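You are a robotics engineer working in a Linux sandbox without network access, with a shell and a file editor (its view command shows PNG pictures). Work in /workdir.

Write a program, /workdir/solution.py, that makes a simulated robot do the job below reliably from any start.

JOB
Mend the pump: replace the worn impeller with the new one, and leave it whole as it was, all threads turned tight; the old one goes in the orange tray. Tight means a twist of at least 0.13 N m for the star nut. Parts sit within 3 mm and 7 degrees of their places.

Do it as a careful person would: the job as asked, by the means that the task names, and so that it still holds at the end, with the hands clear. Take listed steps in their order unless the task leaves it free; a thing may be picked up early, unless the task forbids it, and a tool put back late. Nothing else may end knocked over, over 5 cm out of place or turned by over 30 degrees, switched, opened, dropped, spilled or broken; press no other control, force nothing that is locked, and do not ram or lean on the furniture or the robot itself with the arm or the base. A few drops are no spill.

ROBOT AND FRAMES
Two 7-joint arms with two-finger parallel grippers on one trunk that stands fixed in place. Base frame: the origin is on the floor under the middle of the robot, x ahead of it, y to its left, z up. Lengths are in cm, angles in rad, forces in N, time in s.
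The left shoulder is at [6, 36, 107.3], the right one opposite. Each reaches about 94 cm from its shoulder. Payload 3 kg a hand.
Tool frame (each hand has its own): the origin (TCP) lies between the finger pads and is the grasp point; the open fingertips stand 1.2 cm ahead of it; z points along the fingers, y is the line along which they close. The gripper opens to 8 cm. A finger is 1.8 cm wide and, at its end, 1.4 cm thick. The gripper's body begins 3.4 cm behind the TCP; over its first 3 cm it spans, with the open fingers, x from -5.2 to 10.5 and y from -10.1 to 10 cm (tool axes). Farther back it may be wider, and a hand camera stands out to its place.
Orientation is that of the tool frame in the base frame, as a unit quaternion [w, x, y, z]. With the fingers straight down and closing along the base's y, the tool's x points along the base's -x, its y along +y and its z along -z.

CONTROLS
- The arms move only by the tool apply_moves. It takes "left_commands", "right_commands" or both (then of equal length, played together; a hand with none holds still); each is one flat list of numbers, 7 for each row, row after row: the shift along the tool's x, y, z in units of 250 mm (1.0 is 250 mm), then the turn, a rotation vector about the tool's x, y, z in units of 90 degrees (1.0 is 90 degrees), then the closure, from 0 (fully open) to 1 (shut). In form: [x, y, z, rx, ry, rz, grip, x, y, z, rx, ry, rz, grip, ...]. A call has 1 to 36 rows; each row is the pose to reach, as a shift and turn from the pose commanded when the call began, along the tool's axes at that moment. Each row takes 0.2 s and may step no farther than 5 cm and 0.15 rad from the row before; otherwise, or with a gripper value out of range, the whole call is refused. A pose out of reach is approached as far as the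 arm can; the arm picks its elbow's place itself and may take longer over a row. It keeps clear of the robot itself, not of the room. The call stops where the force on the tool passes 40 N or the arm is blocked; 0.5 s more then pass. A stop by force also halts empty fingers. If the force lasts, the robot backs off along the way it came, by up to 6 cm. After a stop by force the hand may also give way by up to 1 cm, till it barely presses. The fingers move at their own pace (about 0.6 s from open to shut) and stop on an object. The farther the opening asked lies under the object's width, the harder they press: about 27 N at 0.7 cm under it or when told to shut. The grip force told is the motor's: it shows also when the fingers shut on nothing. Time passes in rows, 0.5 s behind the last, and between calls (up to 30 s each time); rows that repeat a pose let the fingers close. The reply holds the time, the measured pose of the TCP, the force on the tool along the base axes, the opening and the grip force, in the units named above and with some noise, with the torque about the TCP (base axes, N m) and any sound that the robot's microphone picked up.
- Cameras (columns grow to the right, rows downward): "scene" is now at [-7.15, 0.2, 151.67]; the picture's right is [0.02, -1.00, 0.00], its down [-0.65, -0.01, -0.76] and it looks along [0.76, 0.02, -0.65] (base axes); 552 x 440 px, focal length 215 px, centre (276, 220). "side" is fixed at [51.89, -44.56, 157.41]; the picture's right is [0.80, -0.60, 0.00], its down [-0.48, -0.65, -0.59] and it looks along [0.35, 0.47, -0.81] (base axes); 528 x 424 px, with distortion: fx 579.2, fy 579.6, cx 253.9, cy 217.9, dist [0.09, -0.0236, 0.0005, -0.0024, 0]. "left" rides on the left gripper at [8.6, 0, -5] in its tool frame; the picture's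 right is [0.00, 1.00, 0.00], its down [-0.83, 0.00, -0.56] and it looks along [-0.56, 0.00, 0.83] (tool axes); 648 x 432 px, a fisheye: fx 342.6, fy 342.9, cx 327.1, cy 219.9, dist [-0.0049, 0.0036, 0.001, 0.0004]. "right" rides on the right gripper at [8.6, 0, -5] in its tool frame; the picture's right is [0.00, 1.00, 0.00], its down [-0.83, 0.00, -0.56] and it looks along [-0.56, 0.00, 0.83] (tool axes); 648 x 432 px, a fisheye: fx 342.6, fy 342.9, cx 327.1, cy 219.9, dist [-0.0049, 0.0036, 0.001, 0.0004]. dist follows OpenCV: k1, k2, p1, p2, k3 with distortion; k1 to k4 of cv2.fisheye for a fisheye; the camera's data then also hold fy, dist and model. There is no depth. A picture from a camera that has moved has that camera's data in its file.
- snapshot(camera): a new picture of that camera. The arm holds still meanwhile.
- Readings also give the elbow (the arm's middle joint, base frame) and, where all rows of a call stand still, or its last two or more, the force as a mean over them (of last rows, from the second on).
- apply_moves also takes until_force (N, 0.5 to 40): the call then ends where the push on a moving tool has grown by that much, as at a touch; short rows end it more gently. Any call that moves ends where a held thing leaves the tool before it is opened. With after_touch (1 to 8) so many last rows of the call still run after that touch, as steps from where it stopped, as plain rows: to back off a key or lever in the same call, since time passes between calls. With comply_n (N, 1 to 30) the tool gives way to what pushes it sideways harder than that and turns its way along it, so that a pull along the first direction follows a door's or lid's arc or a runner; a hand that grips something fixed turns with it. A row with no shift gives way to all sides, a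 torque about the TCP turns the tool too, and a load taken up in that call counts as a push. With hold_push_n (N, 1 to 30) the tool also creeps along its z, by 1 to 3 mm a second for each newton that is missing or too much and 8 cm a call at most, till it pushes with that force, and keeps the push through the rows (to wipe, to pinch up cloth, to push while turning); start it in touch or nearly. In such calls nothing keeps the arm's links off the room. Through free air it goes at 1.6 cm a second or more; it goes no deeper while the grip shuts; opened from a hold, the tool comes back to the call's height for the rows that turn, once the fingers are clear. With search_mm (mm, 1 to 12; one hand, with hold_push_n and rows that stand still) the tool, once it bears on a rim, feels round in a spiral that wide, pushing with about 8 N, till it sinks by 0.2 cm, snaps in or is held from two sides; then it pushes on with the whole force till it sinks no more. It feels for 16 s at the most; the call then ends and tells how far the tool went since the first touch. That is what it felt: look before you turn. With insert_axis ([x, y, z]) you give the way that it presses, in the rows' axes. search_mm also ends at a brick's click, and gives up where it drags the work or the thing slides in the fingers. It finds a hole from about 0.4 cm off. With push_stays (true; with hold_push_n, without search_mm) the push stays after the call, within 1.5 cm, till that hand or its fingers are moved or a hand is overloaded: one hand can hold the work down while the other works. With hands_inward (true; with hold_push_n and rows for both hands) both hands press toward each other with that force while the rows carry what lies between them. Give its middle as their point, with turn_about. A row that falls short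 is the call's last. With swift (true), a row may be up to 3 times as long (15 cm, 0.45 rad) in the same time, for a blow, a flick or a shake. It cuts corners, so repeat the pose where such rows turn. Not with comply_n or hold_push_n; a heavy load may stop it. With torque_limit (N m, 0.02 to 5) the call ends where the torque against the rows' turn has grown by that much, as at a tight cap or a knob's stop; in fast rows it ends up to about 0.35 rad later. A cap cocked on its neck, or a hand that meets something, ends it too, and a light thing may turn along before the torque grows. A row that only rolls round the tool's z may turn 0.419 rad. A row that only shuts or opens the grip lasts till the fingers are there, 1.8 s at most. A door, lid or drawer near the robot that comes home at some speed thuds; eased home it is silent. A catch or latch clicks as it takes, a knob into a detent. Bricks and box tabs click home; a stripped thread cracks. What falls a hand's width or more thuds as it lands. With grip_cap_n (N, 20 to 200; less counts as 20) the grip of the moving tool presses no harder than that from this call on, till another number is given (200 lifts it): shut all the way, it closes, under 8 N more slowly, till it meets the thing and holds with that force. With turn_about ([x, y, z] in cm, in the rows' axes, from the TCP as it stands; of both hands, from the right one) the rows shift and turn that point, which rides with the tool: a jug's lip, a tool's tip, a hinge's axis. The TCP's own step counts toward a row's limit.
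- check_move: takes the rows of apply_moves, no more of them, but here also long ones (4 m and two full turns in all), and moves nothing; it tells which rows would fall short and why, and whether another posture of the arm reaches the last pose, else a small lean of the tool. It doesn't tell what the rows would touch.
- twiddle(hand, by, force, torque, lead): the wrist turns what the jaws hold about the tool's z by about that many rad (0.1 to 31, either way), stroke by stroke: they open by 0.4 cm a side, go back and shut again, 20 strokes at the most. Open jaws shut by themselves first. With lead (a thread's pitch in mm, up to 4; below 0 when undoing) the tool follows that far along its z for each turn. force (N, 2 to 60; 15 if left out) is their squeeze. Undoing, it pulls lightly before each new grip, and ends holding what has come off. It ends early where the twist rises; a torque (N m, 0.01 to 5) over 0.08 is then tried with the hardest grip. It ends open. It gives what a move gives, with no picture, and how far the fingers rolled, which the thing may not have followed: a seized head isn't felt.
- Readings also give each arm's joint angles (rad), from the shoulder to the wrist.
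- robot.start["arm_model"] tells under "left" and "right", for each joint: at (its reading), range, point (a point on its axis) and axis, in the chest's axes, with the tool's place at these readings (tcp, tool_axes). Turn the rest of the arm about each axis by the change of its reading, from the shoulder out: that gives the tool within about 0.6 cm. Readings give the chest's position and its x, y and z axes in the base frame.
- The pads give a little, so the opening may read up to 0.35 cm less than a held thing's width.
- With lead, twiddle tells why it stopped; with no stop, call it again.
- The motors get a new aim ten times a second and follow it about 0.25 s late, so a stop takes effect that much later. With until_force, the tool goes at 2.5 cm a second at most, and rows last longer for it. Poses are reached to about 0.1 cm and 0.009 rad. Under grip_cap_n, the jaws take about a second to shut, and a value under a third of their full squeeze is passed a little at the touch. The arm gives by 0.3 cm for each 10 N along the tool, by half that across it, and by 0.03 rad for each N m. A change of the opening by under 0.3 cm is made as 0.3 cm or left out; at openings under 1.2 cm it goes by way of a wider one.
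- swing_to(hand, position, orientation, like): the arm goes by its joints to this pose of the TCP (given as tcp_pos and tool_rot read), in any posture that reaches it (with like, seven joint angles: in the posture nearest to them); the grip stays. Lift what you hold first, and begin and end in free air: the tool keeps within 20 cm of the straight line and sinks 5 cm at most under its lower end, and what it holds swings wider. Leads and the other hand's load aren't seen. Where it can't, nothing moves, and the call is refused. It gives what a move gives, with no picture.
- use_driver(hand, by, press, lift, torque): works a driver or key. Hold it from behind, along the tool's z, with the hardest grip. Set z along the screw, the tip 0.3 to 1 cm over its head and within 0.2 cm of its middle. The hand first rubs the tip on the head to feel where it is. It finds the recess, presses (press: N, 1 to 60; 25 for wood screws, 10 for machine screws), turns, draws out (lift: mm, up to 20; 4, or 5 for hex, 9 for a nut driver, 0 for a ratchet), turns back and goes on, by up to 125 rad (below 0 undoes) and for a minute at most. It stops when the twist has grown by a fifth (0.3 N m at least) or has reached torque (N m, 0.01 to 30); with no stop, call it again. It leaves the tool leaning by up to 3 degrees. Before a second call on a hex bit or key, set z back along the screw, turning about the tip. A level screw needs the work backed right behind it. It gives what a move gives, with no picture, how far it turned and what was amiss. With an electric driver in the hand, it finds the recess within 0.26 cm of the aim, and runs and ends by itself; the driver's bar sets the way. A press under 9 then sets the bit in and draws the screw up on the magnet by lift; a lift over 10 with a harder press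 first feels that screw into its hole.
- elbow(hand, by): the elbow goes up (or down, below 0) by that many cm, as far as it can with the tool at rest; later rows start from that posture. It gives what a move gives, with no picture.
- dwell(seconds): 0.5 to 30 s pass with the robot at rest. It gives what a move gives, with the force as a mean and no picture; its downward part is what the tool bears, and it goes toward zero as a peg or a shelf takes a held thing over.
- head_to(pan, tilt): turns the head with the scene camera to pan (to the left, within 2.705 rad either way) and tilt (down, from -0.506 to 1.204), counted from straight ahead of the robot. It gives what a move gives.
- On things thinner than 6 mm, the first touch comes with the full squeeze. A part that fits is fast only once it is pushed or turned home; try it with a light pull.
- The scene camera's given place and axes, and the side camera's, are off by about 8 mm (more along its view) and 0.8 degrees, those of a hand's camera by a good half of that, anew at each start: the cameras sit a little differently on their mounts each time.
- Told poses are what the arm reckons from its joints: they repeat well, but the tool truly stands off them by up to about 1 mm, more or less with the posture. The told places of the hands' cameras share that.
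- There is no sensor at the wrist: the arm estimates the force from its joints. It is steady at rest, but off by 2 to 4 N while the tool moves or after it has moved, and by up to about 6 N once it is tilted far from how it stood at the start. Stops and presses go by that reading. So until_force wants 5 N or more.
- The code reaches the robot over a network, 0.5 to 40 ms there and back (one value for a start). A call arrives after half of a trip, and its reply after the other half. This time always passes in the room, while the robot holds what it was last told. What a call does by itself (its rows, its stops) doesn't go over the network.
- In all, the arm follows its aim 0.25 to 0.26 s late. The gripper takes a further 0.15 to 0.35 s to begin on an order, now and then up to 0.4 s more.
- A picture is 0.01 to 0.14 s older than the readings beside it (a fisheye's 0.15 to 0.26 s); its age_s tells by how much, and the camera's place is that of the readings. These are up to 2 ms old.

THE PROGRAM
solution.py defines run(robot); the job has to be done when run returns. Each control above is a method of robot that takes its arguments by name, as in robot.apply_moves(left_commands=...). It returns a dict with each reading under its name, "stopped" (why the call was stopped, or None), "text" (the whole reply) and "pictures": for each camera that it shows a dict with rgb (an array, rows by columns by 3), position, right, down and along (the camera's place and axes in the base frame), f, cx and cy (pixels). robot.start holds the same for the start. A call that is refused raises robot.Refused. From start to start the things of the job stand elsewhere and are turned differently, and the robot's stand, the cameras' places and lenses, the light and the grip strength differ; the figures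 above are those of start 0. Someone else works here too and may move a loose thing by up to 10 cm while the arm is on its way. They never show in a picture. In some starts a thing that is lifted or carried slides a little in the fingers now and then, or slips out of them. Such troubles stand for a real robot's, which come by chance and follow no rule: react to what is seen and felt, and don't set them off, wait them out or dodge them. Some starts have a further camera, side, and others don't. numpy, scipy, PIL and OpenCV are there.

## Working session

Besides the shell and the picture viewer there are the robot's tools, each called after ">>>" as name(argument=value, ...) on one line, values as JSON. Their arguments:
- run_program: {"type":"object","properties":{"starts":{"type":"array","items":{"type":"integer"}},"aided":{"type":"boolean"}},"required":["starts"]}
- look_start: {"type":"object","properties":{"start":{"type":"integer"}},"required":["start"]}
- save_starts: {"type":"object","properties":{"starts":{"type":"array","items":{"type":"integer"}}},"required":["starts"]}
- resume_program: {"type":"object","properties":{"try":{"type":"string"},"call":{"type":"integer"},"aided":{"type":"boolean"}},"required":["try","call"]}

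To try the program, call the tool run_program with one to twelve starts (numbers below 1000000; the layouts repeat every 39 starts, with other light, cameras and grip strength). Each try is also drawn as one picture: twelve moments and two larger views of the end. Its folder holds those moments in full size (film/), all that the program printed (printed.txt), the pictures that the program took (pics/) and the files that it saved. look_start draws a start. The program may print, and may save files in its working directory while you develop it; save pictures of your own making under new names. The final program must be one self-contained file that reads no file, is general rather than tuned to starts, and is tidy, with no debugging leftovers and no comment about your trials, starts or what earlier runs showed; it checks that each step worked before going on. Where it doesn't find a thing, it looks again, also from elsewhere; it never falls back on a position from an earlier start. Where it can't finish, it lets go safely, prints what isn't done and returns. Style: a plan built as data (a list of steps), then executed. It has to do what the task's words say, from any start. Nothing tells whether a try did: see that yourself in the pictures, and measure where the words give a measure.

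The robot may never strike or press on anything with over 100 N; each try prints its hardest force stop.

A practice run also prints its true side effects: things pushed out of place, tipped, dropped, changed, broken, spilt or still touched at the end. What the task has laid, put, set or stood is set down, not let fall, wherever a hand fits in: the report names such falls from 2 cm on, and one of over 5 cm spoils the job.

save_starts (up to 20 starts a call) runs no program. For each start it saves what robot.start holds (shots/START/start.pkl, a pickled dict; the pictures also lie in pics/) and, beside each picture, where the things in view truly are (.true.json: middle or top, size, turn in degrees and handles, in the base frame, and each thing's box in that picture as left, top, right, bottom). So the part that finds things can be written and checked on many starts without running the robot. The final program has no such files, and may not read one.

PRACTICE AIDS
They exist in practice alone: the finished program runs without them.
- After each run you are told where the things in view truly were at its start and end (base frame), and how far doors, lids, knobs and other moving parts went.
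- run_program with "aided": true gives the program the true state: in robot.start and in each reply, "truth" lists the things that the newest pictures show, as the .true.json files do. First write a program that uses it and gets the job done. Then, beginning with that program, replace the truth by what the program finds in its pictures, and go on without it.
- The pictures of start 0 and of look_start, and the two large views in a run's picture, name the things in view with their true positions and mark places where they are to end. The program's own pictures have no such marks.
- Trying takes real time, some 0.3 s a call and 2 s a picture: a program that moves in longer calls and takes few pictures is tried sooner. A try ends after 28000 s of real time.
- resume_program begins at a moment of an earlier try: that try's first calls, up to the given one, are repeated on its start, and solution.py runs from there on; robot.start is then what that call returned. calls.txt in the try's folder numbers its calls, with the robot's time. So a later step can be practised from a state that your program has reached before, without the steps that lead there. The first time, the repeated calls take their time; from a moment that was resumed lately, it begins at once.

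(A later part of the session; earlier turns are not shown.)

```bash
cd /workdir && cat dev/src/c_view.py
```

```text
# ------------------------------------------------------------------ vision

class View:
    """A picture, the camera that took it, and the pixels that are covered in it."""

    def __init__(self, picture, mount=np.eye(4)):
        axes = np.column_stack([picture[key] for key in ("right", "down", "along")])
        self.told = pose(picture["position"], spin(rotvec(axes)))
        self.camera = self.told @ mount
        self.rgb = picture["rgb"].astype(np.float32)
        self.size = np.array(self.rgb.shape[1::-1])
        self.focal = np.array([picture["f"], picture.get("fy", picture["f"])])
        self.middle = np.array([picture["cx"], picture["cy"]])
        self.fisheye = picture.get("model") == "fisheye"
        self.bend = np.r_[picture["dist"][::-1], 1.0] if self.fisheye else None
        self.grid = np.dstack(np.meshgrid(*map(np.arange, self.size)))
        self.covered = np.linalg.norm(self.grid - self.middle, axis=2) > 0.52 * self.size[0]
        soft = cv2.GaussianBlur(self.rgb, (0, 0), 1.0) + 4
        red, green, blue = np.moveaxis(np.log(soft), 2, 0)
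        self.tints = np.dstack([red - green, blue - green, np.log(soft.mean(axis=2))])

    def lens(self, points):
        """Pixels of points given in the camera's frame."""
        off = np.maximum(np.hypot(points[..., 0], points[..., 1]), 1e-9)
        angle = np.arctan2(off, points[..., 2])
        if self.fisheye:
            radius = angle * np.polyval(self.bend, angle ** 2)
        else:
            radius = np.tan(np.minimum(angle, 1.5))
        return points[..., :2] * (radius / off)[..., None] * self.focal + self.middle

    def pixels(self, points):
        return self.lens(apply(invert(self.camera), points))

    def ground(self, pixels, height):
        """Where the rays through pixels meet a level plane."""
        flat = (np.asarray(pixels, float) - self.middle) / self.focal
        radius = np.maximum(np.linalg.norm(flat, axis=-1, keepdims=True), 1e-9)
        angle = radius / np.polyval(self.bend, radius ** 2) if self.fisheye else np.arctan(radius)
        rays = np.concatenate([flat / radius * np.sin(angle), np.cos(angle)], axis=-1)
        rays = rays @ self.camera[:3, :3].T
        eye = self.camera[:3, 3]
        return eye + rays * (height - eye[2]) / np.minimum(rays[..., 2:], -0.02)

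    def silhouette(self, shape):
        mask = np.zeros(self.rgb.shape[:2], np.uint8)
        for prism in shape:
            corners = np.round(self.pixels(hull([prism])) * 8).astype(np.int32)
            cv2.fillConvexPoly(mask, cv2.convexHull(corners), 1, shift=3)
        return mask.astype(bool)

    def without(self, mask):
        """The same view with more of it covered."""
        view = copy.copy(self)
        view.covered = self.covered | mask
        return view

    def behind(self, shape, margin=4):
        return self.without(grown(self.silhouette(shape), margin))

    def clear(self, pixels, margin=4):
        """Which pixels lie in the picture and are not covered."""
        inside = ((pixels >= margin) & (pixels < self.size - 1 - margin)).all(axis=-1)
        column, row = np.clip(np.round(pixels), 0, self.size - 1).astype(int).T
        return inside & ~self.covered[row, column]

    def shows(self, shape):
        """The share of a shape that is in sight."""
        return self.clear(self.pixels(skin(shape))).mean()

    def marks(self, colour):
        """The clear pixels whose tints lie within a colour's bounds."""
        mask = sum(cv2.inRange(self.tints, *np.array(bounds, float).T) // 255 for bounds in colour)
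        return (cv2.morphologyEx(mask, cv2.MORPH_OPEN, np.ones((3, 3))) > 0) & ~self.covered

    def bears_out(self, marks, shape, others):
        """The shares of a shape that are in sight, past the others, and of those that are marked."""
        points, eye = skin(shape), self.camera[:3, 3]
        points = points[~hidden(shape, points, eye)]
        pixels = self.pixels(0.75 * points + 0.25 * points.mean(axis=0))
        in_sight = self.clear(pixels) & ~hidden(others, points, eye)
        column, row = np.round(pixels[in_sight]).astype(int).T
        return in_sight.mean(), marks[row, column].sum() / max(len(row), 12)

    def balance(self, board):
        """Count the tints (log of red/green, blue/green and brightness) from the board's.

        board marks the pixels that look toward it; it is the least red thing there.
        """
        tints = self.tints[board & ~self.covered]
        if len(tints):
            teal = tints[:, 0] < np.percentile(tints[:, 0], 20) + 0.1
            self.tints = self.tints - np.median(tints[teal], axis=0)

    def tones(self):
        """The picture as brightness and two stressed colour differences."""
        red, green, blue = np.moveaxis(cv2.GaussianBlur(self.rgb, (0, 0), 0.6), 2, 0)
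        return np.stack([(red + green + blue) / 3, red - green, 0.7 * (green - blue)])


def grown(mask, by):
    return cv2.dilate(mask.astype(np.uint8), np.ones((2 * by + 1,) * 2, np.uint8)).astype(bool)


def blobs(mask, least=20):
    """The connected patches of a mask, largest first."""
    count, labels, stats, _ = cv2.connectedComponentsWithStats(mask.astype(np.uint8))
    areas = stats[:, cv2.CC_STAT_AREA]
    order = sorted(range(1, count), key=lambda label: -areas[label])
    return [labels == label for label in order[:8] if areas[label] >= least]


def centroid(mask):
    moments = cv2.moments(mask.astype(np.uint8))
    return np.array([moments["m10"], moments["m01"]]) / moments["m00"]


def find_board(view, level):
    """The blue-green job board as a flat prism, or None if it is not all in the picture."""
    for redness in (-0.1, -0.05, -0.15, 0.0):
        for blob in blobs(view.marks([((-0.7, redness), (-0.2, 0.25), (2.7, 9))]), 1000):
            points = view.ground(view.grid[blob], level)[:, :2].astype(np.float32)
            middle, size, angle = cv2.minAreaRect(points)
            if 25 < min(size) < 35 and 58 < max(size) < 74:
                yaw = radians(angle + 90 * (size[0] > size[1]))
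                return Prism(-1, 0, half=np.sort(size) / 2,
                             frame=upright((*middle, level), wrap(2 * yaw) / 2))
    return None


def settle(view, marks, shape, frame):
    """Slide a shape over the marked pixels; gives how well it covers them, and where."""
    height = hull(placed(shape, frame))[:, 2].mean()
    for _ in range(4):
        inner = view.silhouette(placed(shape, frame)) & ~view.covered
        near = grown(inner, 2 + int(0.25 * math.sqrt(inner.sum()))) & marks
        if not near.any():
            return 0.0, frame
        here, there = view.ground([centroid(inner), centroid(near)], height)
        frame = shifted(frame, there - here)
        if np.linalg.norm(there - here) < 0.1:
            break
    return (inner & near).sum() / (inner | near).sum(), frame


def explain(view, marks, blob, kind, height):
    """The pose, standing at that height, in which a kind best explains a blob."""
    middle = hull(kind.shape)[:, 2].mean()
    foot = view.ground(centroid(blob), height + middle) - middle * UP
    expected = view.silhouette(placed(kind.shape, pose(foot))).sum()
    if not 0.3 * expected < blob.sum() < 3 * expected:
        return 0.0, None
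    return max((settle(view, marks, kind.shape, upright(foot, yaw)) for yaw in kind.yaws()),
               key=lambda found: found[0])


class Sighting:
    """A shape's edges as matched in one view. Poses here are in the camera's frame."""

    def __init__(self, view, shape):
        self.view, self.shape, self.tones = view, shape, view.tones()

    def outline(self, frame):
        eye = invert(frame)[:3, 3]
        spacing = 2.5 * np.linalg.norm(eye) / self.view.focal[0]
        lines = [prism.edges(eye, spacing) for prism in self.shape if prism.drawn]
        points, tangents = map(np.vstack, zip(*lines))
        pixels = self.view.lens(apply(frame, points))
        run = self.view.lens(apply(frame, points + 0.01 * tangents)) - pixels
        run /= np.maximum(np.linalg.norm(run, axis=1, keepdims=True), 1e-9)
        keep = self.view.clear(pixels) & ~hidden(self.shape, points, eye)
        self.points, self.normals = points[keep], run[keep] @ [[0, 1], [-1, 0]]
        return pixels[keep]

    def slide(self, pixels, reach):
        """The shift of the whole outline that best lines it up with the picture's edges."""
        rows, columns = np.gradient(self.tones, axis=(1, 2))
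        slope = columns + 1j * rows
        field = (slope ** 2).sum(axis=0) / ((np.abs(slope) ** 2).sum(axis=0) + 9)
        field = cv2.GaussianBlur(np.dstack([field.real, field.imag]), (0, 0), 1.2)
        field = np.pad(field, ((reach, reach), (reach, reach), (0, 0)))
        twice = (self.normals @ [1, 1j]) ** 2
        score = np.zeros((2 * reach + 1,) * 2)
        for (column, row), way in zip(np.round(pixels).astype(int), twice):
            patch = field[row:row + 2 * reach + 1, column:column + 2 * reach + 1]
            score += patch[..., 0] * way.real + patch[..., 1] * way.imag
        return np.array(np.unravel_index(score.argmax(), score.shape))[::-1] - reach

    def match(self, frame, reach, slide=0):
        """Look across each outline point for the picture's edge."""
        pixels = self.outline(frame)
        if slide:
            pixels = pixels + self.slide(pixels, slide)
        offsets = np.arange(-reach - 1.5, reach + 1.75, 0.5)
        across = pixels[:, None] + offsets[:, None] * self.normals[:, None]
        run = (self.normals @ [[0, 1], [-1, 0]])[:, None]
        grid = np.stack([across - 1.2 * run, across, across + 1.2 * run])
        profile = np.stack([map_coordinates(tone, [grid[..., 1], grid[..., 0]], order=1,
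                                            mode="nearest").mean(axis=0) for tone in self.tones])
        step = np.linalg.norm(profile[..., 4:] - profile[..., :-4], axis=0)
        left, centre, right = step[:, :-2], step[:, 1:-1], step[:, 2:]
        offsets = offsets[3:-3]
        merit = (centre >= left) * (centre > right) * centre / (centre + 12)
        merit = merit * np.exp(-(offsets / reach) ** 2) * (centre > 3.5)
        best = np.arange(len(pixels)), merit.argmax(axis=1)
        curve = np.minimum(left - 2 * centre + right, -1e-6)[best]
        found = offsets[best[1]] + np.clip(0.25 * (left - right)[best] / curve, -0.3, 0.3)
        self.targets = pixels + found[:, None] * self.normals
        self.weights = (merit[best] > 0) * (centre / (centre + 8))[best]

    def misses(self, frame):
        return ((self.view.lens(apply(frame, self.points)) - self.targets) * self.normals).sum(1)


def fit(sightings, frames, spread, slide=0):
    """Find the numbers x for which frames(x) lays each shape on its picture's edges.

    spread is how far each number may be expected from 0. Returns x and, for each
    sighting, the share of its outline that was found.
    """
    spread = np.asarray(spread, float)
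    x = np.zeros(len(spread))

    def misses(at):
        return np.concatenate([s.misses(f) for s, f in zip(sightings, frames(at))])

    for stage, reach in enumerate((5, 4, 2.5, 2)):
        for sighting, frame in zip(sightings, frames(x)):
            sighting.match(frame, reach, slide * (stage == 0))
        strength = np.concatenate([s.weights for s in sightings])
        for scale in [30] * bool(slide and stage == 0) + [reach / 2, reach / 3, reach / 3]:
            now = misses(x)
            slope = np.column_stack([(misses(x + 1e-4 * unit) - now) / 1e-4
                                     for unit in np.eye(len(x))])
            weight = 0.3 * strength / (1 + (now / scale) ** 2) ** 2
            x -= np.linalg.solve(slope.T * weight @ slope + np.diag(spread ** -2.0),
                                 slope.T * weight @ now + x / spread ** 2)
    return x, [((np.abs(s.misses(f)) < 1.2) & (s.weights > 0)).sum() / max(len(s.points), 20)
               for s, f in zip(sightings, frames(x))]


def fit_standing(view, shape, frame, spread, slide):
    """Refine where a shape stands (x, y, z, yaw); gives the share found and the pose."""
    def moved(x):
        return turned(shifted(frame, x[:3]), x[3])

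    x, (share,) = fit([Sighting(view, shape)], lambda x: [invert(view.camera) @ moved(x)],
                      spread, slide)
    return share, moved(x)


def fit_mount(sightings, mount, frame, unsure):
    """Refine a hand camera's mount together with the pose of a shape seen in several views.

    unsure is how far that pose may be off. Gives the share found, the mount and the pose.
    """
    def moved(x):
        return nudged(mount, x[:6]), turned(shifted(frame, (x[6], x[7], 0)), x[8])

    def frames(x):
        camera, shape = moved(x)
        return [invert(sighting.view.told @ camera) @ shifted(shape, slack)
                for sighting, slack in zip(sightings, x[9:].reshape(-1, 3))]

    spread = [0.4, 0.4, 0.7] + [0.01] * 3 + [unsure, unsure, 0.05 * unsure]
    for slide in (35, 8, 8, 8, 8):
        x, shares = fit(sightings, frames, spread + [0.03] * 3 * len(sightings), slide)
        mount, frame = moved(x)
        if np.linalg.norm(x[:3]) < 0.05:
            break
    return np.mean(shares), mount, frame
```

```bash
cd /workdir && cat dev/src/d_bench.py dev/src/e_hand.py
```

```text
# ------------------------------------------------- what is known of the bench

class Bench:
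    """The board, the pump and the things on them, as last seen."""

    def __init__(self):
        self.level = 75.0
        self.board = None
        self.pump = None
        self.things = []

    def where(self, thing):
        return self.pump @ thing.frame if thing.slot else thing.frame

    def solid(self, thing):
        return placed(thing.kind.shape, self.where(thing))

    def solids(self, things):
        return [prism for thing in things for prism in self.solid(thing)]

    def in_slot(self, slot):
        return next((thing for thing in self.things if thing.slot is slot), None)

    def loose(self, kind):
        return [thing for thing in self.things if thing.kind is kind and not thing.slot]

    def pump_shape(self, but=None):
        """The motor and all that is fitted to it, in the pump's frame."""
        fitted = [thing for thing in self.things if thing.slot and thing is not but]
        return MOTOR + [prism for thing in fitted for prism in placed(thing.kind.shape, thing.frame)]

    def in_tray(self, frame):
        return any(distance(self.solid(tray), (*frame[:2, 3], self.level + 1)) < 0
                   for tray in self.loose(TRAY))

    def floor(self, frame):
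        """The height at which a thing stands there: on the board or in the tray."""
        return self.level + 0.4 * self.in_tray(frame)

    def missing(self, held=None):
        """The kinds of which a thing is not accounted for."""
        return [kind for kind in KINDS
                if sum(thing.kind is kind for thing in self.things) + (kind is held) < kind.count]

    def on_board(self, view):
        """Balance the view's tints on the board; gives it with only the near board left clear."""
        ground, eye = view.ground(view.grid, self.level), view.camera[:3, 3]
        board = self.board.outside(ground)[0] < -0.6
        view.balance(board)
        return view.without(~board | (np.linalg.norm(ground - eye, axis=2) > 2.6 * (eye[2] - self.level)))

    def find_pump(self, view):
        """Find the whole pump by its housing; True if it is in the view."""
        board = self.on_board(view)
        marks = board.marks(HOUSING.colour)
        found = [explain(board, marks, blob, HOUSING, self.level + FLANGE) for blob in blobs(marks)]
        score, frame = max(found, key=lambda pair: pair[0], default=(0, None))
        if score < 0.45:
            return False
        self.things = [Thing(slot.kinds[-1], slot.seat, slot) for slot in SLOTS]
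        fits = [fit_standing(view, self.pump_shape(), turned(frame, radians(turn)),
                             (1, 1, 0.01, 0.2), slide=8) for turn in (0, -120, 120)]
        share, self.pump = max(fits, key=lambda pair: pair[0])
        return share > 0.35

    def refit_pump(self, view):
        share, frame = fit_standing(view, self.pump_shape(), self.pump, (0.15, 0.15, 0.001, 0.01), 6)
        if share < 0.4:
            raise Trouble("the pump does not look as it should")
        self.pump = frame

    def in_its_slot(self, view, kind, slot):
        """The part that a view shows in a slot, at the height it has there, or None."""
        others = placed(self.pump_shape(but=self.in_slot(slot)), self.pump)
        marks = view.marks(kind.colour)

        def coloured(lift):
            shape = placed(kind.shape, self.pump @ raised(slot.seat, lift))
            return view.bears_out(marks, shape, others)[1]

        lift = max(np.arange(0, slot.pin + 0.1, 0.5), key=coloured)
        if coloured(lift) < 0.5:
            return None
        share, frame = fit_standing(view, kind.shape, self.pump @ raised(slot.seat, lift),
                                    (0.04, 0.04, 0.4, 0.005), slide=10)
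        lift = frame[2, 3] - (self.pump @ slot.seat)[2, 3]
        return Thing(kind, raised(slot.seat, lift), slot) if share > 0.25 else None

    def locate(self, view, thing):
        """Measure a thing's pose in a close view."""
        if thing.slot:
            self.refit_pump(view)
            seen = self.in_its_slot(view, thing.kind, thing.slot)
            frame = seen.frame if seen else None
        else:
            kind = thing.kind
            score, frame = settle(view, view.marks(kind.colour), kind.shape, thing.frame)
            share, frame = fit_standing(view, kind.shape, frame if score > 0.7 else thing.frame,
                                        (0.5, 0.5, 0.001, 0.2 if kind.period else 1e-4), 14)
            frame = frame if share > (0.15 if kind is TRAY else 0.35) else None
        if frame is None or thing not in self.things:
            self.things = [other for other in self.things if other is not thing]
            raise Trouble(f"the {thing.kind.name} is not where it was")
        thing.frame = frame

    def update(self, view, held=None):
        """Bring the list of loose things up to date with a view."""
        view = self.on_board(view).behind(placed(self.pump_shape(), self.pump), 6)
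        for kind in KINDS:
            count = kind.count - sum(thing.kind is kind for thing in self.things if thing.slot)
            seen, unseen = self.spot(view, kind)
            others = [thing for thing in self.things if thing.slot or thing.kind is not kind]
            self.things = others + (seen + unseen)[:count - (kind is held)]
            if kind is not TRAY:
                view = view.behind(self.solids(seen), 2)

    def spot(self, view, kind):
        """Things of a kind that a view shows, and known ones that are out of its sight."""
        seen, unseen = [], []
        marks = view.marks(kind.colour)
        for thing in self.loose(kind):
            others = [other for other in self.things if other is not thing
                      and not (other.kind is TRAY and self.in_tray(thing.frame))]
            in_sight, marked = view.bears_out(marks, self.solid(thing), self.solids(others))
            if in_sight < 0.6:
                unseen.append(thing)
            elif marked > 0.4:
                seen.append(thing)
        marks &= ~grown(view.silhouette(self.solids(seen + unseen)), 3)
        found = [explain(view, marks, blob, kind, self.level) for blob in blobs(marks)]
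        for score, frame in sorted(found, key=lambda pair: -pair[0]):
            if score > 0.55 and view.shows(placed(kind.shape, frame)) > 0.6:
                if kind is not TRAY:
                    frame[2, 3] = self.floor(frame)
                seen.append(Thing(kind, frame))
        return seen, unseen

    def obstacles(self, but=None):
        """Points on all that stands on the board."""
        others = self.solids(thing for thing in self.things if thing is not but)
        return skin(placed(MOTOR, self.pump) + others)

    def room(self, solid, points, below):
        """How far a solid keeps from the points, other than those well below it.

        There is no room in the board, nor behind it, where the leaflet stands.
        """
        corners = hull(solid)
        lowest = corners[:, 2].min()
        behind = apply(self.board.back, corners)[:, 0].max() - self.board.half[0]
        if lowest < self.level + 0.1 or behind > 6:
            return 0.0
        return distance(solid, points[points[:, 2] > lowest - below]).min(initial=9.0)

    def free_spots(self, kind, hands):
        """Places on the board that the hands reach, near the pump and away from the tray."""
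        steps = [np.arange(-half, half, 1.5) for half in self.board.half]
        spots = apply(self.board.frame, [(x, y, 0) for x, y in itertools.product(*steps)])
        spots[:, 2] = self.level
        facing = upright((0, 0, 0), heading(self.pump))
        feet = spots[:, None] + hull(placed(kind.shape, facing))[::5]
        free = self.board.outside(feet)[0].max(axis=1) < -2.5
        for points, margin in ((self.obstacles(), 3), (skin(placed(MOTOR, self.pump)), 5.5)):
            gaps, _ = KDTree(points[:, :2]).query(feet[..., :2], distance_upper_bound=margin)
            free &= gaps.min(axis=1) > margin
        by_leaning = 3.0 * (len(hands) - 1)
        spots = [shifted(facing, spot) for spot in spots[free]
                 if all(hand.overreach(downward(spot)) < by_leaning for hand in hands)]
        trays = [tray.frame for tray in self.loose(TRAY)]
        return sorted(spots, key=lambda spot: apart(spot, self.pump)
                      - 0.5 * sum(apart(spot, tray) for tray in trays))[:24:2]

    def tray_spots(self):
        """Places for an impeller in the tray, its middle first."""
        offsets = sorted(itertools.product((0, -2.3, 2.3), (0, -1.3, 1.3)), key=np.linalg.norm)
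        return [tray.frame @ pose((x, y, 0.4)) for tray in self.loose(TRAY) for x, y in offsets]


# ------------------------------------------------------------------- a hand

class Hand:
    """One arm with its gripper and camera."""

    def __init__(self, robot, side):
        self.robot, self.side = robot, side
        start = robot.start
        self.shoulder = (np.array(start["arm_model"][side]["point"][0]) @ start["chest axes"]
                         + start["chest position"])
        self.outward = 1 if side == "left" else -1
        self.rest = downward(self.shoulder + (39, 2 * self.outward, -2))
        self.heard = ""
        self.read(start)
        self.eye = apply(invert(self.tool), start["pictures"][side]["position"])
        self.opening = self.gap
        self.mount, self.calibrated = np.eye(4), False
        self.load, self.firm = None, True

    def read(self, reply):
        position, (w, x, y, z), self.gap, (_, _, self.upthrust), (_, _, self.twist) = (
            reply[f"{self.side}_{key}"]
            for key in ("tcp_pos", "tool_rot", "finger_gap", "force", "torque"))
        self.tool = pose(position, Rotation.from_quat((x, y, z, w)).as_matrix())
        self.stopped = reply["stopped"]
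        self.heard += "".join(line for line in reply["text"].splitlines() if line.startswith("heard"))

    def bearing(self, frame):
        """The heading from the shoulder to a pose."""
        x, y, _ = frame[:3, 3] - self.shoulder
        return math.atan2(y, x)

    def middle_roll(self, frame):
        """The tool's heading there with the wrist in the middle of its range."""
        return self.bearing(frame) - self.outward * radians(45)

    def roll(self, tool):
        """The tool's heading, counted the way the wrist can go."""
        middle = self.middle_roll(tool)
        return middle + wrap(heading(tool) - middle)

    def overreach(self, tool):
        """How much too far the wrist would be from the shoulder."""
        axis = tool[:3, 2]
        wrist = tool[:3, 3] - 20.7 * axis - self.shoulder
        along = wrist @ axis
        return math.hypot(np.linalg.norm(wrist - along * axis) - 8.8, along) - 70.8

    def reaches(self, tool, spare=0.0):
        return (self.overreach(tool) < -spare
                and abs(self.roll(tool) - self.middle_roll(tool)) < radians(145))

    def within_reach(self, tool):
        """The pose, drawn toward the shoulder as far as it has to be."""
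        bearing = self.bearing(tool)
        excess = max(self.overreach(tool) - 0.3, 0)
        return shifted(tool, -excess * np.array([math.cos(bearing), math.sin(bearing), 0]))

    def holds(self, kind):
        return self.opening == 0 and kind.width - 0.45 < self.gap < kind.width + 0.35

    def shape(self):
        """All that moves with the tool, with room for empty fingers to open."""
        if self.load:
            return hand_shape(self.load.kind.width) + placed(self.load.kind.shape, self.load.frame)
        return [box((-1.1, 1.1), (-6.4, 6.4), (-3.4, 1.2))] + hand_shape(0)[4:]

    def line(self, start, goal, step):
        """Tool poses at most a step apart from start to goal."""
        first, last = self.roll(start), self.roll(goal)
        lean = turned(start, -first)[:3, :3]
        change = rotvec(lean.T @ turned(goal, -last)[:3, :3])
        way = goal[:3, 3] - start[:3, 3]
        count = 1 + int(max(np.linalg.norm(way) / step,
                            (abs(last - first) + np.linalg.norm(change)) / 0.13))
        return [self.within_reach(turned(pose(start[:3, 3] + part * way, lean @ spin(part * change)),
                                         first + part * (last - first)))
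                for part in np.arange(1, count + 1) / count]

    def play(self, rows, **options):
        """Run rows of (pose from the tool as it stands, opening); False if they were stopped."""
        numbers = [[*step[:3, 3] / 25, *rotvec(step[:3, :3]) / radians(90), 1 - min(opening, 8) / 8]
                   for step, opening in rows]
        commands = {f"{self.side}_commands": np.ravel(numbers).tolist()}
        self.read(self.robot.apply_moves(**commands, **options))
        self.opening = rows[-1][1]
        if self.load and not self.holds(self.load.kind):
            name, self.load = self.load.kind.name, None
            raise Trouble(f"the {name} has slipped out of the fingers")
        return not self.stopped

    def follow(self, path, **options):
        """Go through tool poses; False if it was stopped."""
        return all(self.play([(invert(self.tool) @ tool, self.opening) for tool in path[at:at + 20]],
                             **options) for at in range(0, len(path), 20))

    def move(self, *goals):
        """Go through free air by straight lines, and come to rest."""
        step = 2.0 if self.load else 3.5
        path = sum((self.line(*leg, step) for leg in zip((self.tool, *goals), goals)), [])
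        for _ in range(2):
            if not self.follow(path + [goals[-1]] * 2):
                raise Trouble(f"the {self.side} hand was stopped: {self.stopped}")
            if np.linalg.norm(self.tool[:3, 3] - goals[-1][:3, 3]) < 0.5:
                return
            path = self.line(self.tool, goals[-1], step)
        raise Trouble(f"the {self.side} hand fell short")

    def feel(self, goal, step, force=6):
        """Go straight toward a pose until something resists; gives the way that is left."""
        self.follow(self.line(self.tool, goal, step), until_force=force)
        return np.linalg.norm(goal[:3, 3] - self.tool[:3, 3])

    def jaws(self, opening):
        self.play([(np.eye(4), opening)])

    def turn(self, angle, count):
        """Steps that turn the tool about the upright line through its TCP."""
        axis = UP @ self.tool[:3, :3]
        return [pose(rotation=spin(axis * angle * part / count)) for part in range(count + 1)]

    def look(self):
        picture = self.robot.snapshot(camera=self.side)["pictures"][self.side]
        fingers = placed(hand_shape(round(self.gap, 1))[:4], self.tool)
        return View(picture, self.mount).behind(fingers, 5)
```

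```bash
cd /workdir && cat dev/src/f_plan.py; cat dev/hook.py dev/build.sh dev/rp.py dev/ed.py
```

```text
# -------------------------------------------------- choosing poses and routes

HOVER = 4.0
PLAY = 0.9
STROKE_OPENING = 2.45
NOTCH = radians(6)
YAWS = np.radians(np.arange(-180, 180, 10))
PITCHES = np.radians((0, 11, -11, 22, -22, 27, -33))


def ranked(bench, hand, tools, kind, but=None, spare=0.0):
    """Those of the tool poses that the hand can take, the roomiest and easiest first."""
    tools = [tool for tool in tools if hand.reaches(tool, spare)]
    if not tools:
        return []
    points, shape = bench.obstacles(but), hand_shape(kind.width + PLAY, tip=0.9)
    rooms = [bench.room(placed(shape, tool), points, 0.15) for tool in tools]
    merits = [(min(room, 1.2) - 0.25 * abs(hand.roll(tool) - hand.bearing(tool))
               - 0.15 * abs(hand.roll(tool) - hand.roll(hand.tool)), tool)
              for room, tool in zip(rooms, tools) if room > 0.25]
    return [tool for _, tool in sorted(merits, key=lambda pair: -pair[0])]


def underfoot(load, tip):
    """The level frame, in the tool's, on which a held part stands when tipped by an angle."""
    frame = pose(load.frame[:3, 3], spin((0, tip, 0)) @ load.frame[:3, :3])
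    lowest = hull(placed(load.kind.shape, invert(frame) @ load.frame))[:, 2].min()
    return frame @ pose((0, 0, min(lowest, 0)))


def placing(bench, hand, load, targets, but=None, spare=0.0):
    """The best tool pose that stands a held part on the first target where it can, or None."""
    for tip, target in itertools.product(load.kind.tips, targets):
        hold = invert(underfoot(load, tip))
        turns = [0] if load.kind.period else YAWS - heading(target @ hold)
        tools = [turned(target, turn) @ hold for turn in turns]
        for tool in ranked(bench, hand, tools, load.kind, but, spare):
            return tool
    return None


def picking(bench, hand, thing, targets):
    """The least leaning grasp that sees a thing and can take it to a target, or None.

    Some reach and some tipping are kept in reserve for when the target is seen from close by.
    """
    kind, frame = thing.kind, bench.where(thing)
    others = placed(bench.pump_shape(but=thing), bench.pump)
    top = apply(frame, [(0, 0, kind.ledge + 1.6)])
    for pitch in PITCHES:
        tools = ranked(bench, hand, [grasp(kind, frame, yaw, pitch) for yaw in YAWS], kind, thing)
        tools = [tool for tool in tools
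                 if not hidden(others, top, apply(raised(tool, HOVER), hand.eye))[0]]
        wary = replace(kind, tips=[tip for tip in kind.tips if abs(tip) <= abs(pitch)])
        for tool in tools if kind.period else tools[:1]:
            load = Thing(wary, invert(tool) @ frame)
            if placing(bench, hand, load, targets, thing, spare=0.3) is not None:
                return tool
    return None


def stroke(bench, hand, nut, way):
    """The tool pose where a wide stroke on a nut ends, and the turn back to its start.

    way is 1 to undo the nut and -1 to do it up.
    """
    frame = raised(bench.pump @ nut.slot.seat, 0.15)
    points, shape = bench.obstacles(nut), hand_shape(STROKE_OPENING)
    yaws = (round(hand.middle_roll(frame) / NOTCH) + np.arange(-24, 25)) * NOTCH
    strokes = []
    for pitch in PITCHES[:6]:
        tools = [grasp(NUT, frame, yaw, pitch) for yaw in yaws[::-way]]
        free = [hand.reaches(tool) and bench.room(placed(shape, tool), points, 0.15) > 0.2
                for tool in tools]
        for last, tool in enumerate(tools):
            notches = len(list(itertools.takewhile(bool, free[last:last + 17]))) - 1
            merit = notches - 4 * abs(pitch) - 0.2 * abs(hand.roll(tool) - hand.roll(hand.tool))
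            strokes.append((merit, notches, tool))
        if max(notches for _, notches, _ in strokes) >= 14:
            break
    _, notches, tool = max(strokes, key=lambda found: found[0])
    if notches < 7:
        raise Trouble("there is no room to turn the nut")
    return tool, -way * notches * NOTCH


def route(bench, hand, goal):
    """The two poses between which the hand crosses, as low as is safe, to a goal."""
    points, shape = bench.obstacles(), hand.shape()
    lowest = bench.level + (0 if hand.load else 7)
    for height in np.arange(lowest, bench.level + 32, 1.0):
        start, end = (raised(tool, max(height - tool[2, 3], 0)) for tool in (hand.tool, goal))
        if all(bench.room(placed(shape, tool), points, 0.7) > 0.7
               for tool in [start, end] + hand.line(start, end, 1.5)):
            return start, end
    raise Trouble("there is no way past the things on the board")




# ======================================================================= DEV HOOK
import pickle as _pk, time as _tm, traceback as _tb, builtins as _bi, sys as _sy
cv2.setNumThreads(1)
_LOG=[]; _NOW=[0.0]; _PIC=[0]; _TRUTH=[[]]; _T0=_tm.time()
_dbg=open('debug.txt','w')
def _d(*a): _bi.print('%7.1f'%_NOW[0],*a,file=_dbg); _dbg.flush()
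def print(*a):
    _d('##',*a)
    if a[0].startswith(('  trouble','Not done')): _bi.print('%.0f'%_NOW[0],_STEP[0],*a)
    elif not a[0].startswith(' '): _STEP[0]=a[0]
_STEP=['']
def _r(x,n=2): return np.round(np.asarray(x,float),n).tolist()
class _Spy:
    def __init__(s,robot): s._r=robot; s.start=robot.start; s.Refused=robot.Refused
    def __getattr__(s,name):
        f=getattr(s._r,name)
        def g(**kw):
            r=f(**kw); e=dict(name=name,truth=r.get('truth'),t=r.get('time_s',_NOW[0]),step=_STEP[0]); _NOW[0]=e['t']
            if r.get('truth'): _TRUTH[0]=r['truth']
            for k in r:
                if k.endswith(('tcp_pos','tool_rot','finger_gap','_force','torque','angles')): e[k]=r[k]
            if name=='snapshot':
                e['pic']=dict(r['pictures'][kw['camera']]); _d('pic',len(_LOG)+1)
                e['pic']['rgb']=cv2.imencode('.png',e['pic']['rgb'])[1]; e['state']=_state()
            if name=='apply_moves':
                h='left' if 'left_commands' in kw else 'right'; R=Rotation.from_quat(np.roll(r[h+'_tool_rot'],-1)).as_matrix()
                heard=[l for l in r['text'].split('\n') if l.startswith('heard')]
                _d('  %d %s n%d'%(len(_LOG)+1,h[0],len(kw[h+'_commands'])//7),_r(r[h+'_tcp_pos']),'yaw %.0f lean %.0f'%(math.degrees(heading(R)),math.degrees(math.acos(min(1,-R[2,2])))),'gap',r[h+'_finger_gap'],'F',_r(r[h+'_force'],1),{k:v for k,v in kw.items() if not k.endswith(('commands','axis'))} or '',r['stopped'] or '',*heard)
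                e['stopped']=r['stopped']; e['heard']=heard; e['kw']=kw
                if 'search_mm' in kw: _d('      ',r['text'][-420:].replace('\n',' | '))
            _LOG.append(e); return r
        return g
_JOB=[None]
def _state():
    j=_JOB[0]; b=j.bench
    th=lambda t: t and (t.kind.name,t.frame.copy(),SLOTS.index(t.slot) if t.slot else None)
    return dict(level=b.level,pump=b.pump,board=b.board and (b.board.frame,b.board.half),things=[th(t) for t in b.things],
                hands=[dict(tool=h.tool,gap=h.gap,opening=h.opening,mount=h.mount,cal=h.calibrated,load=th(h.load),firm=h.firm) for h in j.hands])
_init=Job.__init__
def _ji(self,robot): _init(self,robot); _JOB[0]=self
Job.__init__=_ji
_fit=fit
def fit(sightings,frames,spread,slide=0):
    x,sh=_fit(sightings,frames,spread,slide)
    f=_sy._getframe(1); who=f.f_code.co_name
    if who=='fit_standing': who=f.f_back.f_code.co_name
    _d('    fit',who,_r(x[:9],3),_r(sh)); return x,sh
_upd=Bench.update; _LAST=['']
def _u(self,*a,**k):
    _upd(self,*a,**k); s=' '.join('%s(%.0f,%.0f)'%(t.kind.name[:4],*t.frame[:2,3]) for t in self.things if not t.slot)
    if s!=_LAST[0]: _d('    things',s)
    _LAST[0]=s
Bench.update=_u
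_run=run
def run(robot):
    try: _run(_Spy(robot))
    except Exception: _bi.print(_tb.format_exc()[-900:]); _d(_tb.format_exc())
    finally:
        _pk.dump(dict(log=_LOG,start={k:v for k,v in robot.start.items() if k!='pictures'},state=_state()),open('log.pkl','wb'))
        _bi.print('end t=%.0f real=%.0f cpu=%.0f rss=%d'%(_NOW[0],_tm.time()-_T0,_tm.process_time(),__import__('resource').getrusage(0).ru_maxrss//1024))
#!/bin/bash
cd /workdir; cat dev/src/*.py > solution.py; [ "$1" = clean ] || cat dev/hook.py >> solution.py; [ -n "$2" ] && cat $2 >> solution.py; python3 -m py_compile solution.py && wc -l solution.py
import glob,pickle,sys,time,os
for _f in sorted(glob.glob('/workdir/dev/src/*.py')): exec(compile(open(_f).read(),_f,'exec'))
cv2.setNumThreads(1)
KN={k.name:k for k in KINDS}
def load(run): return pickle.load(open(f'/workdir/runs/{run}/log.pkl','rb'))
def bench_of(st):
    b=Bench(); b.level=st['level']; b.pump=st['pump']
    if st['board'] is not None: b.board=Prism(-1,0,half=st['board'][1],frame=st['board'][0])
    b.things=[Thing(KN[n],f.copy(),None if s is None else SLOTS[s]) for n,f,s in st['things']]
    return b
def side_of(e):
    p=np.array(e['pic']['position']); return int(np.argmin([np.linalg.norm(h['tool'][:3,3]-p) for h in e['state']['hands']]))
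def view_of(e,mount=None):
    pic=dict(e['pic']); pic['rgb']=cv2.imdecode(pic['rgb'],1); h=e['state']['hands'][side_of(e)]
    v=View(pic,h['mount'] if mount is None else mount).behind(placed(hand_shape(round(h['gap'],1))[:4],h['tool']),5)
    return v,h
def draw(v,shapes,img=None,z=1,col=(0,255,0)):
    img=cv2.resize(v.rgb.astype(np.uint8),None,fx=z,fy=z,interpolation=cv2.INTER_CUBIC) if img is None else img
    for shape,frame in shapes:
        s=Sighting(v,shape); px=s.outline(invert(v.camera)@frame)
        for p in px: cv2.circle(img,tuple(np.round((p+.5)*z-.5).astype(int)),0 if z<2 else 1,col,-1)
    return img
def save(name,img): cv2.imwrite('/workdir/dev/'+name,img[...,::-1])
def tile(ims,n):
    h=max(i.shape[0] for i in ims); w=max(i.shape[1] for i in ims)
    ims=[np.pad(i,((0,h-i.shape[0]),(0,w-i.shape[1]),(0,0))) for i in ims]
    while len(ims)%n: ims.append(ims[0]*0)
    return np.vstack([np.hstack(ims[i:i+n]) for i in range(0,len(ims),n)])
def sub(f,a,b,n=1):
    p='/workdir/dev/src/'+f; s=open(p).read()
    assert s.count(a)==n,(f,a,s.count(a)); open(p,'w').write(s.replace(a,b))
def between(f,a,b,new):
    p='/workdir/dev/src/'+f; s=open(p).read()
    i=s.index(a); j=s.index(b,i); open(p,'w').write(s[:i]+new+s[j:])
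```

```bash
cd /workdir && cat dev/src/g_job.py
```

```text
# ------------------------------------------------------------------ the work

SNUG, TIGHT = 0.07, 0.13
TWIST_MARGINS = np.linspace(0.06, 0.02, 12)


class Job:
    """The steps of the job. Each looks at how things stand, so that it can be repeated."""

    def __init__(self, robot):
        self.robot = robot
        self.bench = Bench()
        self.hands = self.left, self.right = Hand(robot, "left"), Hand(robot, "right")

    # Getting about and looking.

    def travel(self, hand, goal, opening=None):
        start, end = route(self.bench, hand, goal)
        if opening is None or abs(opening - hand.opening) < 0.1:
            hand.move(start, end, goal)
            return
        if start[2, 3] > hand.tool[2, 3] + 0.1:
            hand.move(start)
        hand.opening = opening
        hand.move(end, goal)
        hand.jaws(opening)

    def use(self, hand):
        """Get the other hand out of the way, and this one's camera ready."""
        for other in self.hands:
            if other is not hand and apart(other.tool, other.rest) > 2:
                self.travel(other, raised(other.tool, max(self.bench.level + 16 - other.tool[2, 3], 0)))
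                self.travel(other, other.rest)
        if not hand.calibrated:
            self.calibrate(hand)

    def look(self, hand):
        """Take a picture and note what it shows of the loose things and of the hand's load."""
        view = hand.look()
        if hand.load:
            self.measure_load(hand, view)
            view = view.behind(placed(hand.load.kind.shape, hand.tool @ hand.load.frame), 8)
        self.bench.update(view, hand.load and hand.load.kind)
        return view

    def measure_load(self, hand, view):
        load = hand.load

        def moved(x):
            return pose(x[:3], spin(x[3:])) @ load.frame

        x, (share,) = fit([Sighting(view, load.kind.shape)],
                          lambda x: [invert(view.camera) @ hand.tool @ moved(x)],
                          (0.1, 0.05, 0.12, 0.003, 0.01, 0.03), slide=14)
        hand.firm = hand.firm and share > 0.3 and abs(x[0]) < 0.2 and -0.3 < x[2] < 0.5
        if hand.firm:
            load.frame = moved(x)

    def approach(self, hand, choose, height, seen=lambda view: None, opening=None):
        """Hover over the tool pose that choose gives, until a look from there bears it out."""
        tool = choose()
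        for _ in range(4):
            if tool is None:
                raise Trouble("the hand has no way to get there")
            self.travel(hand, raised(tool, height), opening)
            seen(self.look(hand))
            tool, before = choose(), tool
            if tool is not None and apart(tool, before) < 0.7 and np.allclose(
                    tool[:3, :3], before[:3, :3], atol=0.25):
                hand.move(raised(tool, height))
                return tool
        raise Trouble("things keep changing")

    def overview(self, hand, offset=(0, 0), yaw=0.0, height=31):
        return hand.within_reach(downward(
            apply(self.bench.board.frame, (offset[0] - 2.5, offset[1], height)), yaw))

    def round_the_pump(self, hand):
        """Tool poses that show the pump from three sides."""
        above = self.bench.pump[:3, 3] + 9.3 * UP
        middle = hand.middle_roll(self.bench.pump)
        return [hand.within_reach(downward(above, middle + hand.outward * radians(turn))
                                  @ pose((0, aside, 0)))
                for turn, aside in ((95, -2.5), (-5, 3.5), (-105, -2.5))]

    # Finding things.

    def find_board(self):
        views = [View(self.robot.start["pictures"][name]) for name in ("left", "right", "scene")]
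        pans = [0.0, 0.5, -0.5]
        while views or pans:
            if not views:
                self.robot.head_to(pan=pans.pop(0), tilt=0.7)
                views = [View(self.robot.snapshot(camera="scene")["pictures"]["scene"])]
            self.bench.board = find_board(views.pop(0), self.bench.level)
            if self.bench.board:
                self.right.move(self.right.rest)
                return
        raise Trouble("the job board is not to be seen")

    def find_pump(self):
        bench, hand = self.bench, self.left
        for offset in ((0, 0), (-4, 10), (-4, -10)):
            hand.move(self.overview(hand, offset))
            view = hand.look()
            bench.board = find_board(view, bench.level) or bench.board
            if bench.find_pump(copy.copy(view)):
                bench.update(view)
                return
        bench.pump = None
        raise Trouble("the pump is not to be seen")

    def touch_board(self):
        """Feel the board's height with the shut fingers."""
        bench, hand = self.bench, self.left
        tool = self.approach(hand, lambda: placing(
            bench, hand, Thing(KEEPER, invert(grasp(KEEPER, pose(), 0, 0))),
            bench.free_spots(KEEPER, [hand])), 6, opening=0)
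        if hand.feel(raised(tool, -5), 0.4) < 0.3:
            raise Trouble("the fingers do not meet the board")
        touch = hand.tool
        hand.move(raised(touch, 0.6))
        if hand.feel(raised(touch, -0.8), 0.1) < 0.3:
            raise Trouble("the fingers do not meet the board again")
        rise = hand.tool[2, 3] - 1.2 - bench.level
        bench.level += rise
        bench.pump = raised(bench.pump, rise)
        for thing in bench.things:
            thing.frame = raised(thing.frame, 0 if thing.slot else rise)

    def calibrate(self, hand):
        """Find how the hand's camera sits on its mount, and with the first hand the pump's pose."""
        bench, sightings = self.bench, []
        for tool in self.round_the_pump(hand)[::-1] + [self.overview(hand)]:
            self.travel(hand, tool, opening=8)
            sightings.append(Sighting(hand.look(), bench.pump_shape()))
        unsure, fits = 0.03 if self.left.calibrated else 1.0, []
        for depth in (0, 1.3, -1.3):
            fits.append(fit_mount(sightings, pose((0, 0, depth)), bench.pump, unsure))
            if fits[-1][0] > 0.66:
                break
        share, mount, pump = max(fits, key=lambda found: found[0])
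        if share < 0.52:
            raise Trouble("the pictures of the pump do not agree")
        if not self.left.calibrated:
            bench.things = [thing for thing in bench.things if thing.slot]
        hand.mount, hand.calibrated, bench.pump = mount, True, pump

    def take_stock(self):
        """Look from one place after another until every thing is accounted for."""
        bench, hand = self.bench, self.left
        self.use(hand)
        lookouts = [self.overview(hand), *self.round_the_pump(hand)]
        lookouts += [self.overview(hand, (x, y), radians(yaw), 18)
                     for x, y, yaw in ((2, 18, 0), (8, 8, -150), (8, -8, -150), (2, -16, 0))]
        for tool in lookouts:
            self.travel(hand, tool, opening=8)
            view = self.look(hand)
            for slot, kind in itertools.product(SLOTS, bench.missing()):
                if kind in slot.kinds and kind in bench.missing() and not bench.in_slot(slot) \
                        and tool[2, 3] < bench.level + 15:
                    bench.things += filter(None, [bench.in_its_slot(view, kind, slot)])
            if not bench.missing():
                return
        raise Trouble(f"the {bench.missing()[0].name} is not to be seen")

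    def find(self, kind):
        """The loose thing of a kind that is nearest to the pump."""
        if not self.bench.loose(kind):
            raise Trouble(f"the {kind.name} is not on the board")
        return min(self.bench.loose(kind), key=lambda thing: apart(thing.frame, self.bench.pump))

    # Handling parts.

    def pick(self, hand, thing, targets):
        """Grasp a thing in a way that suits the targets, and lift it clear."""
        bench, kind = self.bench, thing.kind
        self.use(hand)
        tool = self.approach(hand, lambda: picking(bench, hand, thing, targets), HOVER,
                             lambda view: bench.locate(view, thing), kind.width + PLAY)
        if hand.feel(tool, 0.5, force=8) > 0.25:
            raise Trouble(f"the fingers met something above the {kind.name}")
        hand.move(tool)
        hand.jaws(0)
        if not hand.holds(kind):
            raise Trouble(f"the fingers missed the {kind.name}")
        frame = invert(hand.tool) @ bench.where(thing)
        frame[1, 3] = 0
        if thing.slot:
            self.pull_off(hand, thing)
        bench.things.remove(thing)
        hand.load, hand.firm = Thing(kind, frame), True
        hand.move(raised(hand.tool, 0 if thing.slot else 1.5))

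    def pull_off(self, hand, thing):
        """Draw a part off its shaft or studs, and back down if the pump's weight comes with it."""
        start, unloaded = hand.tool, hand.upthrust
        for height in (1.0, thing.slot.pin + 0.8):
            if hand.feel(raised(start, height), 0.3, force=14) > 0.4 or hand.upthrust < unloaded - 5.5:
                hand.feel(start, 0.3, force=14)
                raise Trouble(f"the {thing.kind.name} does not come off")

    def fetch(self, thing, targets):
        """Pick a thing up with a hand that can take it to a target, by way of the other if need be."""
        bench = self.bench
        for handed_on in (False, True):
            for hand in self.hands:
                if picking(bench, hand, thing, targets) is not None:
                    self.pick(hand, thing, targets)
                    return hand
            spots = bench.free_spots(thing.kind, self.hands)
            able = [hand for hand in self.hands if picking(bench, hand, thing, spots) is not None]
            if handed_on or not able:
                raise Trouble(f"neither hand can take the {thing.kind.name} there")
            self.pick(able[0], thing, spots)
            thing = self.set_down(able[0], lambda: bench.free_spots(thing.kind, self.hands))

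    def let_go(self, hand, thing):
        """Open the fingers round what they hold, which is now this thing, and look at it."""
        hand.load = None
        self.bench.things.append(thing)
        hand.jaws(thing.kind.width + PLAY)
        hand.move(raised(hand.tool, HOVER))
        view = self.look(hand)
        if thing.slot or not self.bench.in_tray(thing.frame):
            self.bench.locate(view, thing)
        return thing

    def set_down(self, hand, spots, seen=lambda view: None):
        """Stand the hand's load on the best of the places that spots gives."""
        bench, load = self.bench, hand.load
        tool = self.approach(hand, lambda: placing(bench, hand, load, spots()), 3, seen)
        if hand.feel(raised(tool, 0.5), 0.5) < 0.15:
            hand.feel(raised(tool, -1), 0.15)
        if hand.tool[2, 3] > tool[2, 3] + 0.9:
            raise Trouble(f"the {load.kind.name} does not come to stand")
        frame = hand.tool @ load.frame
        return self.let_go(hand, Thing(load.kind, upright((*frame[:2, 3], bench.floor(frame)),
                                                         heading(frame))))

    def park(self, hand):
        kind = hand.load.kind
        self.set_down(hand, lambda: self.bench.free_spots(kind, [hand]))

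    def insert(self, hand, slot):
        """Slide the hand's load onto its shaft or studs."""
        bench, load = self.bench, hand.load
        for search_mm in (2, 3, 4):
            tool = self.approach(hand, lambda: placing(bench, hand, load, [bench.pump @ slot.seat]),
                                 slot.pin + 1, bench.refit_pump)
            if not hand.firm:
                raise Trouble(f"the {load.kind.name} has slid in the fingers")
            home = raised(tool, slot.thread)
            for force in (6, 8):
                if hand.tool[2, 3] > home[2, 3] + 0.2:
                    hand.feel(raised(home, -0.4), 0.2, force)
            if hand.tool[2, 3] > home[2, 3] + 0.2:
                hand.play([(np.eye(4), 0)] * 2, hold_push_n=6, search_mm=search_mm,
                          insert_axis=(-UP @ hand.tool[:3, :3]).tolist())
            if hand.tool[2, 3] < home[2, 3] + 0.25 and (not slot.snaps or self.snap(hand, home)):
                return self.let_go(hand, Thing(load.kind, raised(slot.seat, slot.thread), slot))
        raise Trouble(f"the {load.kind.name} does not go on")

    def snap(self, hand, home):
        """Push the hand's load home; True once it is heard to snap in."""
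        hand.heard = ""
        for force in (23, 30):
            hand.feel(raised(home, -1.4), 0.1, force)
            if "snap" in hand.heard:
                return True
        return False

    def reach_nut(self, nut, way):
        """Bring the open fingers round a nut on its stud; gives the stroke that turns it."""
        bench, hand = self.bench, self.left
        self.use(hand)
        self.approach(hand, lambda: stroke(bench, hand, nut, way)[0], HOVER,
                      lambda view: bench.locate(view, nut), NUT.width + PLAY)
        tool, back = stroke(bench, hand, nut, way)
        hand.jaws(STROKE_OPENING)
        hand.move(raised(tool, 2.5))
        if hand.feel(tool, 0.4, force=8) > 0.25:
            raise Trouble("the fingers met something above the nut")
        return tool, back

    def spin_nut(self, tool, back, turns, **options):
        """Turn the nut by quick strokes until they are stopped; gives the turns that are left."""
        hand = self.left
        while turns > 0:
            hand.move(tool)
            steps = hand.turn(back, 4)
            rows = ([(step, STROKE_OPENING) for step in steps[1:]]
                    + [(step, 1.2) for step in steps[::-1]] + [(steps[0], STROKE_OPENING)])
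            if not hand.play(rows * 3, swift=True, **options):
                hand.jaws(STROKE_OPENING)
                break
            turns -= 3 * abs(back) / math.tau
        return turns

    def wring(self, tool, back, wanted):
        """Turn the nut on by one slow stroke, or until it resists; gives the twist that it bore."""
        hand = self.left
        hand.move(turned(tool, back))
        step = hand.turn(-NOTCH, 1)[1]
        hand.play([(step, STROKE_OPENING)])
        idle = hand.twist
        hand.jaws(0)
        for _ in range(round(back / NOTCH) - 1):
            if not hand.play([(step, 0)]) or hand.twist - idle > wanted + 0.03:
                break
        held = hand.twist
        hand.jaws(STROKE_OPENING)
        return held - hand.twist

    def turn_down(self, nut, wanted):
        """Do a nut up until it bears a twist, with a margin for the arm's coarse sense of it."""
        tool, back = self.reach_nut(nut, -1)
        thread = nut.slot.thread
        turns = thread / THREAD_PITCH if nut.lift() > thread / 2 else 0
        for margin in TWIST_MARGINS:
            turns = max(self.spin_nut(tool, back, turns, torque_limit=0.3), 0.5)
            twist = self.wring(tool, back, wanted + margin)
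            if twist >= wanted + margin:
                break
        else:
            raise Trouble("the nut does not come to bear")
        nut.frame = nut.slot.seat
        self.left.move(raised(self.left.tool, HOVER))
        self.bench.locate(self.look(self.left), nut)
        if nut.lift() > thread / 2:
            raise Trouble("the nut has not gone down")
        print(f"  it bears a twist of {twist:.2f} N m")

    # The steps.

    def unscrew(self, nut):
        tool, back = self.reach_nut(nut, 1)
        thread = nut.slot.thread
        turns = thread / THREAD_PITCH + 0.6 if nut.lift() < thread / 2 else 2
        if self.spin_nut(tool, back, turns) > 0:
            raise Trouble(f"the nut does not turn: {self.left.stopped}")
        nut.frame = raised(nut.slot.seat, thread)

    def take_off(self, slot):
        thing = self.bench.in_slot(slot)
        if thing:
            if slot.thread:
                self.unscrew(thing)
            self.park(self.fetch(thing, self.bench.free_spots(thing.kind, [self.left])))

    def discard(self):
        bench = self.bench
        worn = next((thing for thing in bench.things if thing.kind is WORN), None) or self.find(WORN)
        tray = self.find(TRAY)
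        if worn.slot or not bench.in_tray(worn.frame):
            self.set_down(self.fetch(worn, bench.tray_spots()), bench.tray_spots,
                          lambda view: bench.locate(view, tray))
        if not bench.in_tray(self.find(WORN).frame):
            raise Trouble("the worn impeller is not in the tray")

    def put_on(self, slot):
        bench = self.bench

        def is_on(thing):
            return thing and thing.lift() < slot.thread + 0.25

        thing = bench.in_slot(slot)
        if not is_on(thing):
            thing = thing or self.find(slot.kinds[0])
            if not is_on(self.insert(self.fetch(thing, [bench.pump @ slot.seat]), slot)):
                raise Trouble(f"the {thing.kind.name} is not home")

    def screw_on(self, slot, twist):
        """Put a nut on its stud, unless it is there, and do it up to a twist."""
        self.put_on(slot)
        self.turn_down(self.bench.in_slot(slot), twist)

    def check(self):
        """See that the housing and the nuts sit home, and the worn impeller is in the tray."""
        bench, hand = self.bench, self.left
        self.take_stock()
        self.discard()
        self.use(hand)
        self.travel(hand, self.round_the_pump(hand)[0], opening=8)
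        view = self.look(hand)
        for slot in (HOUSING_SLOT, *NUT_SLOTS):
            thing = bench.in_slot(slot)
            if not thing:
                raise Trouble(f"the {slot.kinds[0].name} is not on the pump")
            bench.locate(view, thing)

    def free_hands(self):
        """Open fingers that squeeze something in place, and set down what is carried."""
        for hand in self.hands:
            if hand.load:
                self.park(hand)
            elif hand.gap > hand.opening + 0.3:
                hand.jaws(hand.gap + 0.5)

    def recover(self):
        self.free_hands()
        if self.left.calibrated:
            self.take_stock()

    def withdraw(self):
        self.free_hands()
        for hand in self.hands:
            if self.bench.pump is not None:
                self.travel(hand, raised(hand.tool, max(self.bench.level + 16 - hand.tool[2, 3], 0)))
            hand.move(hand.rest)


# ------------------------------------------------------------------ the plan

ATTEMPTS = 6
NUTS = list(enumerate(NUT_SLOTS, 1))
PLAN = [
    ("find the job board", Job.find_board),
    ("find the pump", Job.find_pump),
    ("feel the board's height", Job.touch_board),
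    ("find the loose things", Job.take_stock),
    *[(f"take off star nut {number}", Job.take_off, slot) for number, slot in NUTS],
    ("take off the housing", Job.take_off, HOUSING_SLOT),
    ("pull off the keeper", Job.take_off, KEEPER_SLOT),
    ("put the worn impeller in the tray", Job.discard),
    ("put on the new impeller", Job.put_on, IMPELLER_SLOT),
    ("press on the keeper", Job.put_on, KEEPER_SLOT),
    ("put on the housing", Job.put_on, HOUSING_SLOT),
    *[(f"screw on star nut {number}", Job.screw_on, slot, SNUG) for number, slot in NUTS],
    *[(f"tighten star nut {number}", Job.screw_on, slot, TIGHT) for number, slot in NUTS],
    ("check the work", Job.check),
]


def attempt(robot, action, *arguments):
    """Run an action; True if it went without trouble."""
    try:
        action(*arguments)
        return True
    except (Trouble, robot.Refused) as trouble:
        print(f"  trouble: {trouble}")
        return False


def run(robot):
    job = Job(robot)
    for index, (title, step, *arguments) in enumerate(PLAN):
        print(title)
        for failed in range(ATTEMPTS):
            if (not failed or attempt(robot, job.recover)) and attempt(robot, step, job, *arguments):
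                break
        else:
            print("Not done:", "; ".join(title for title, *_ in PLAN[index:]))
            break
    attempt(robot, job.withdraw)
```

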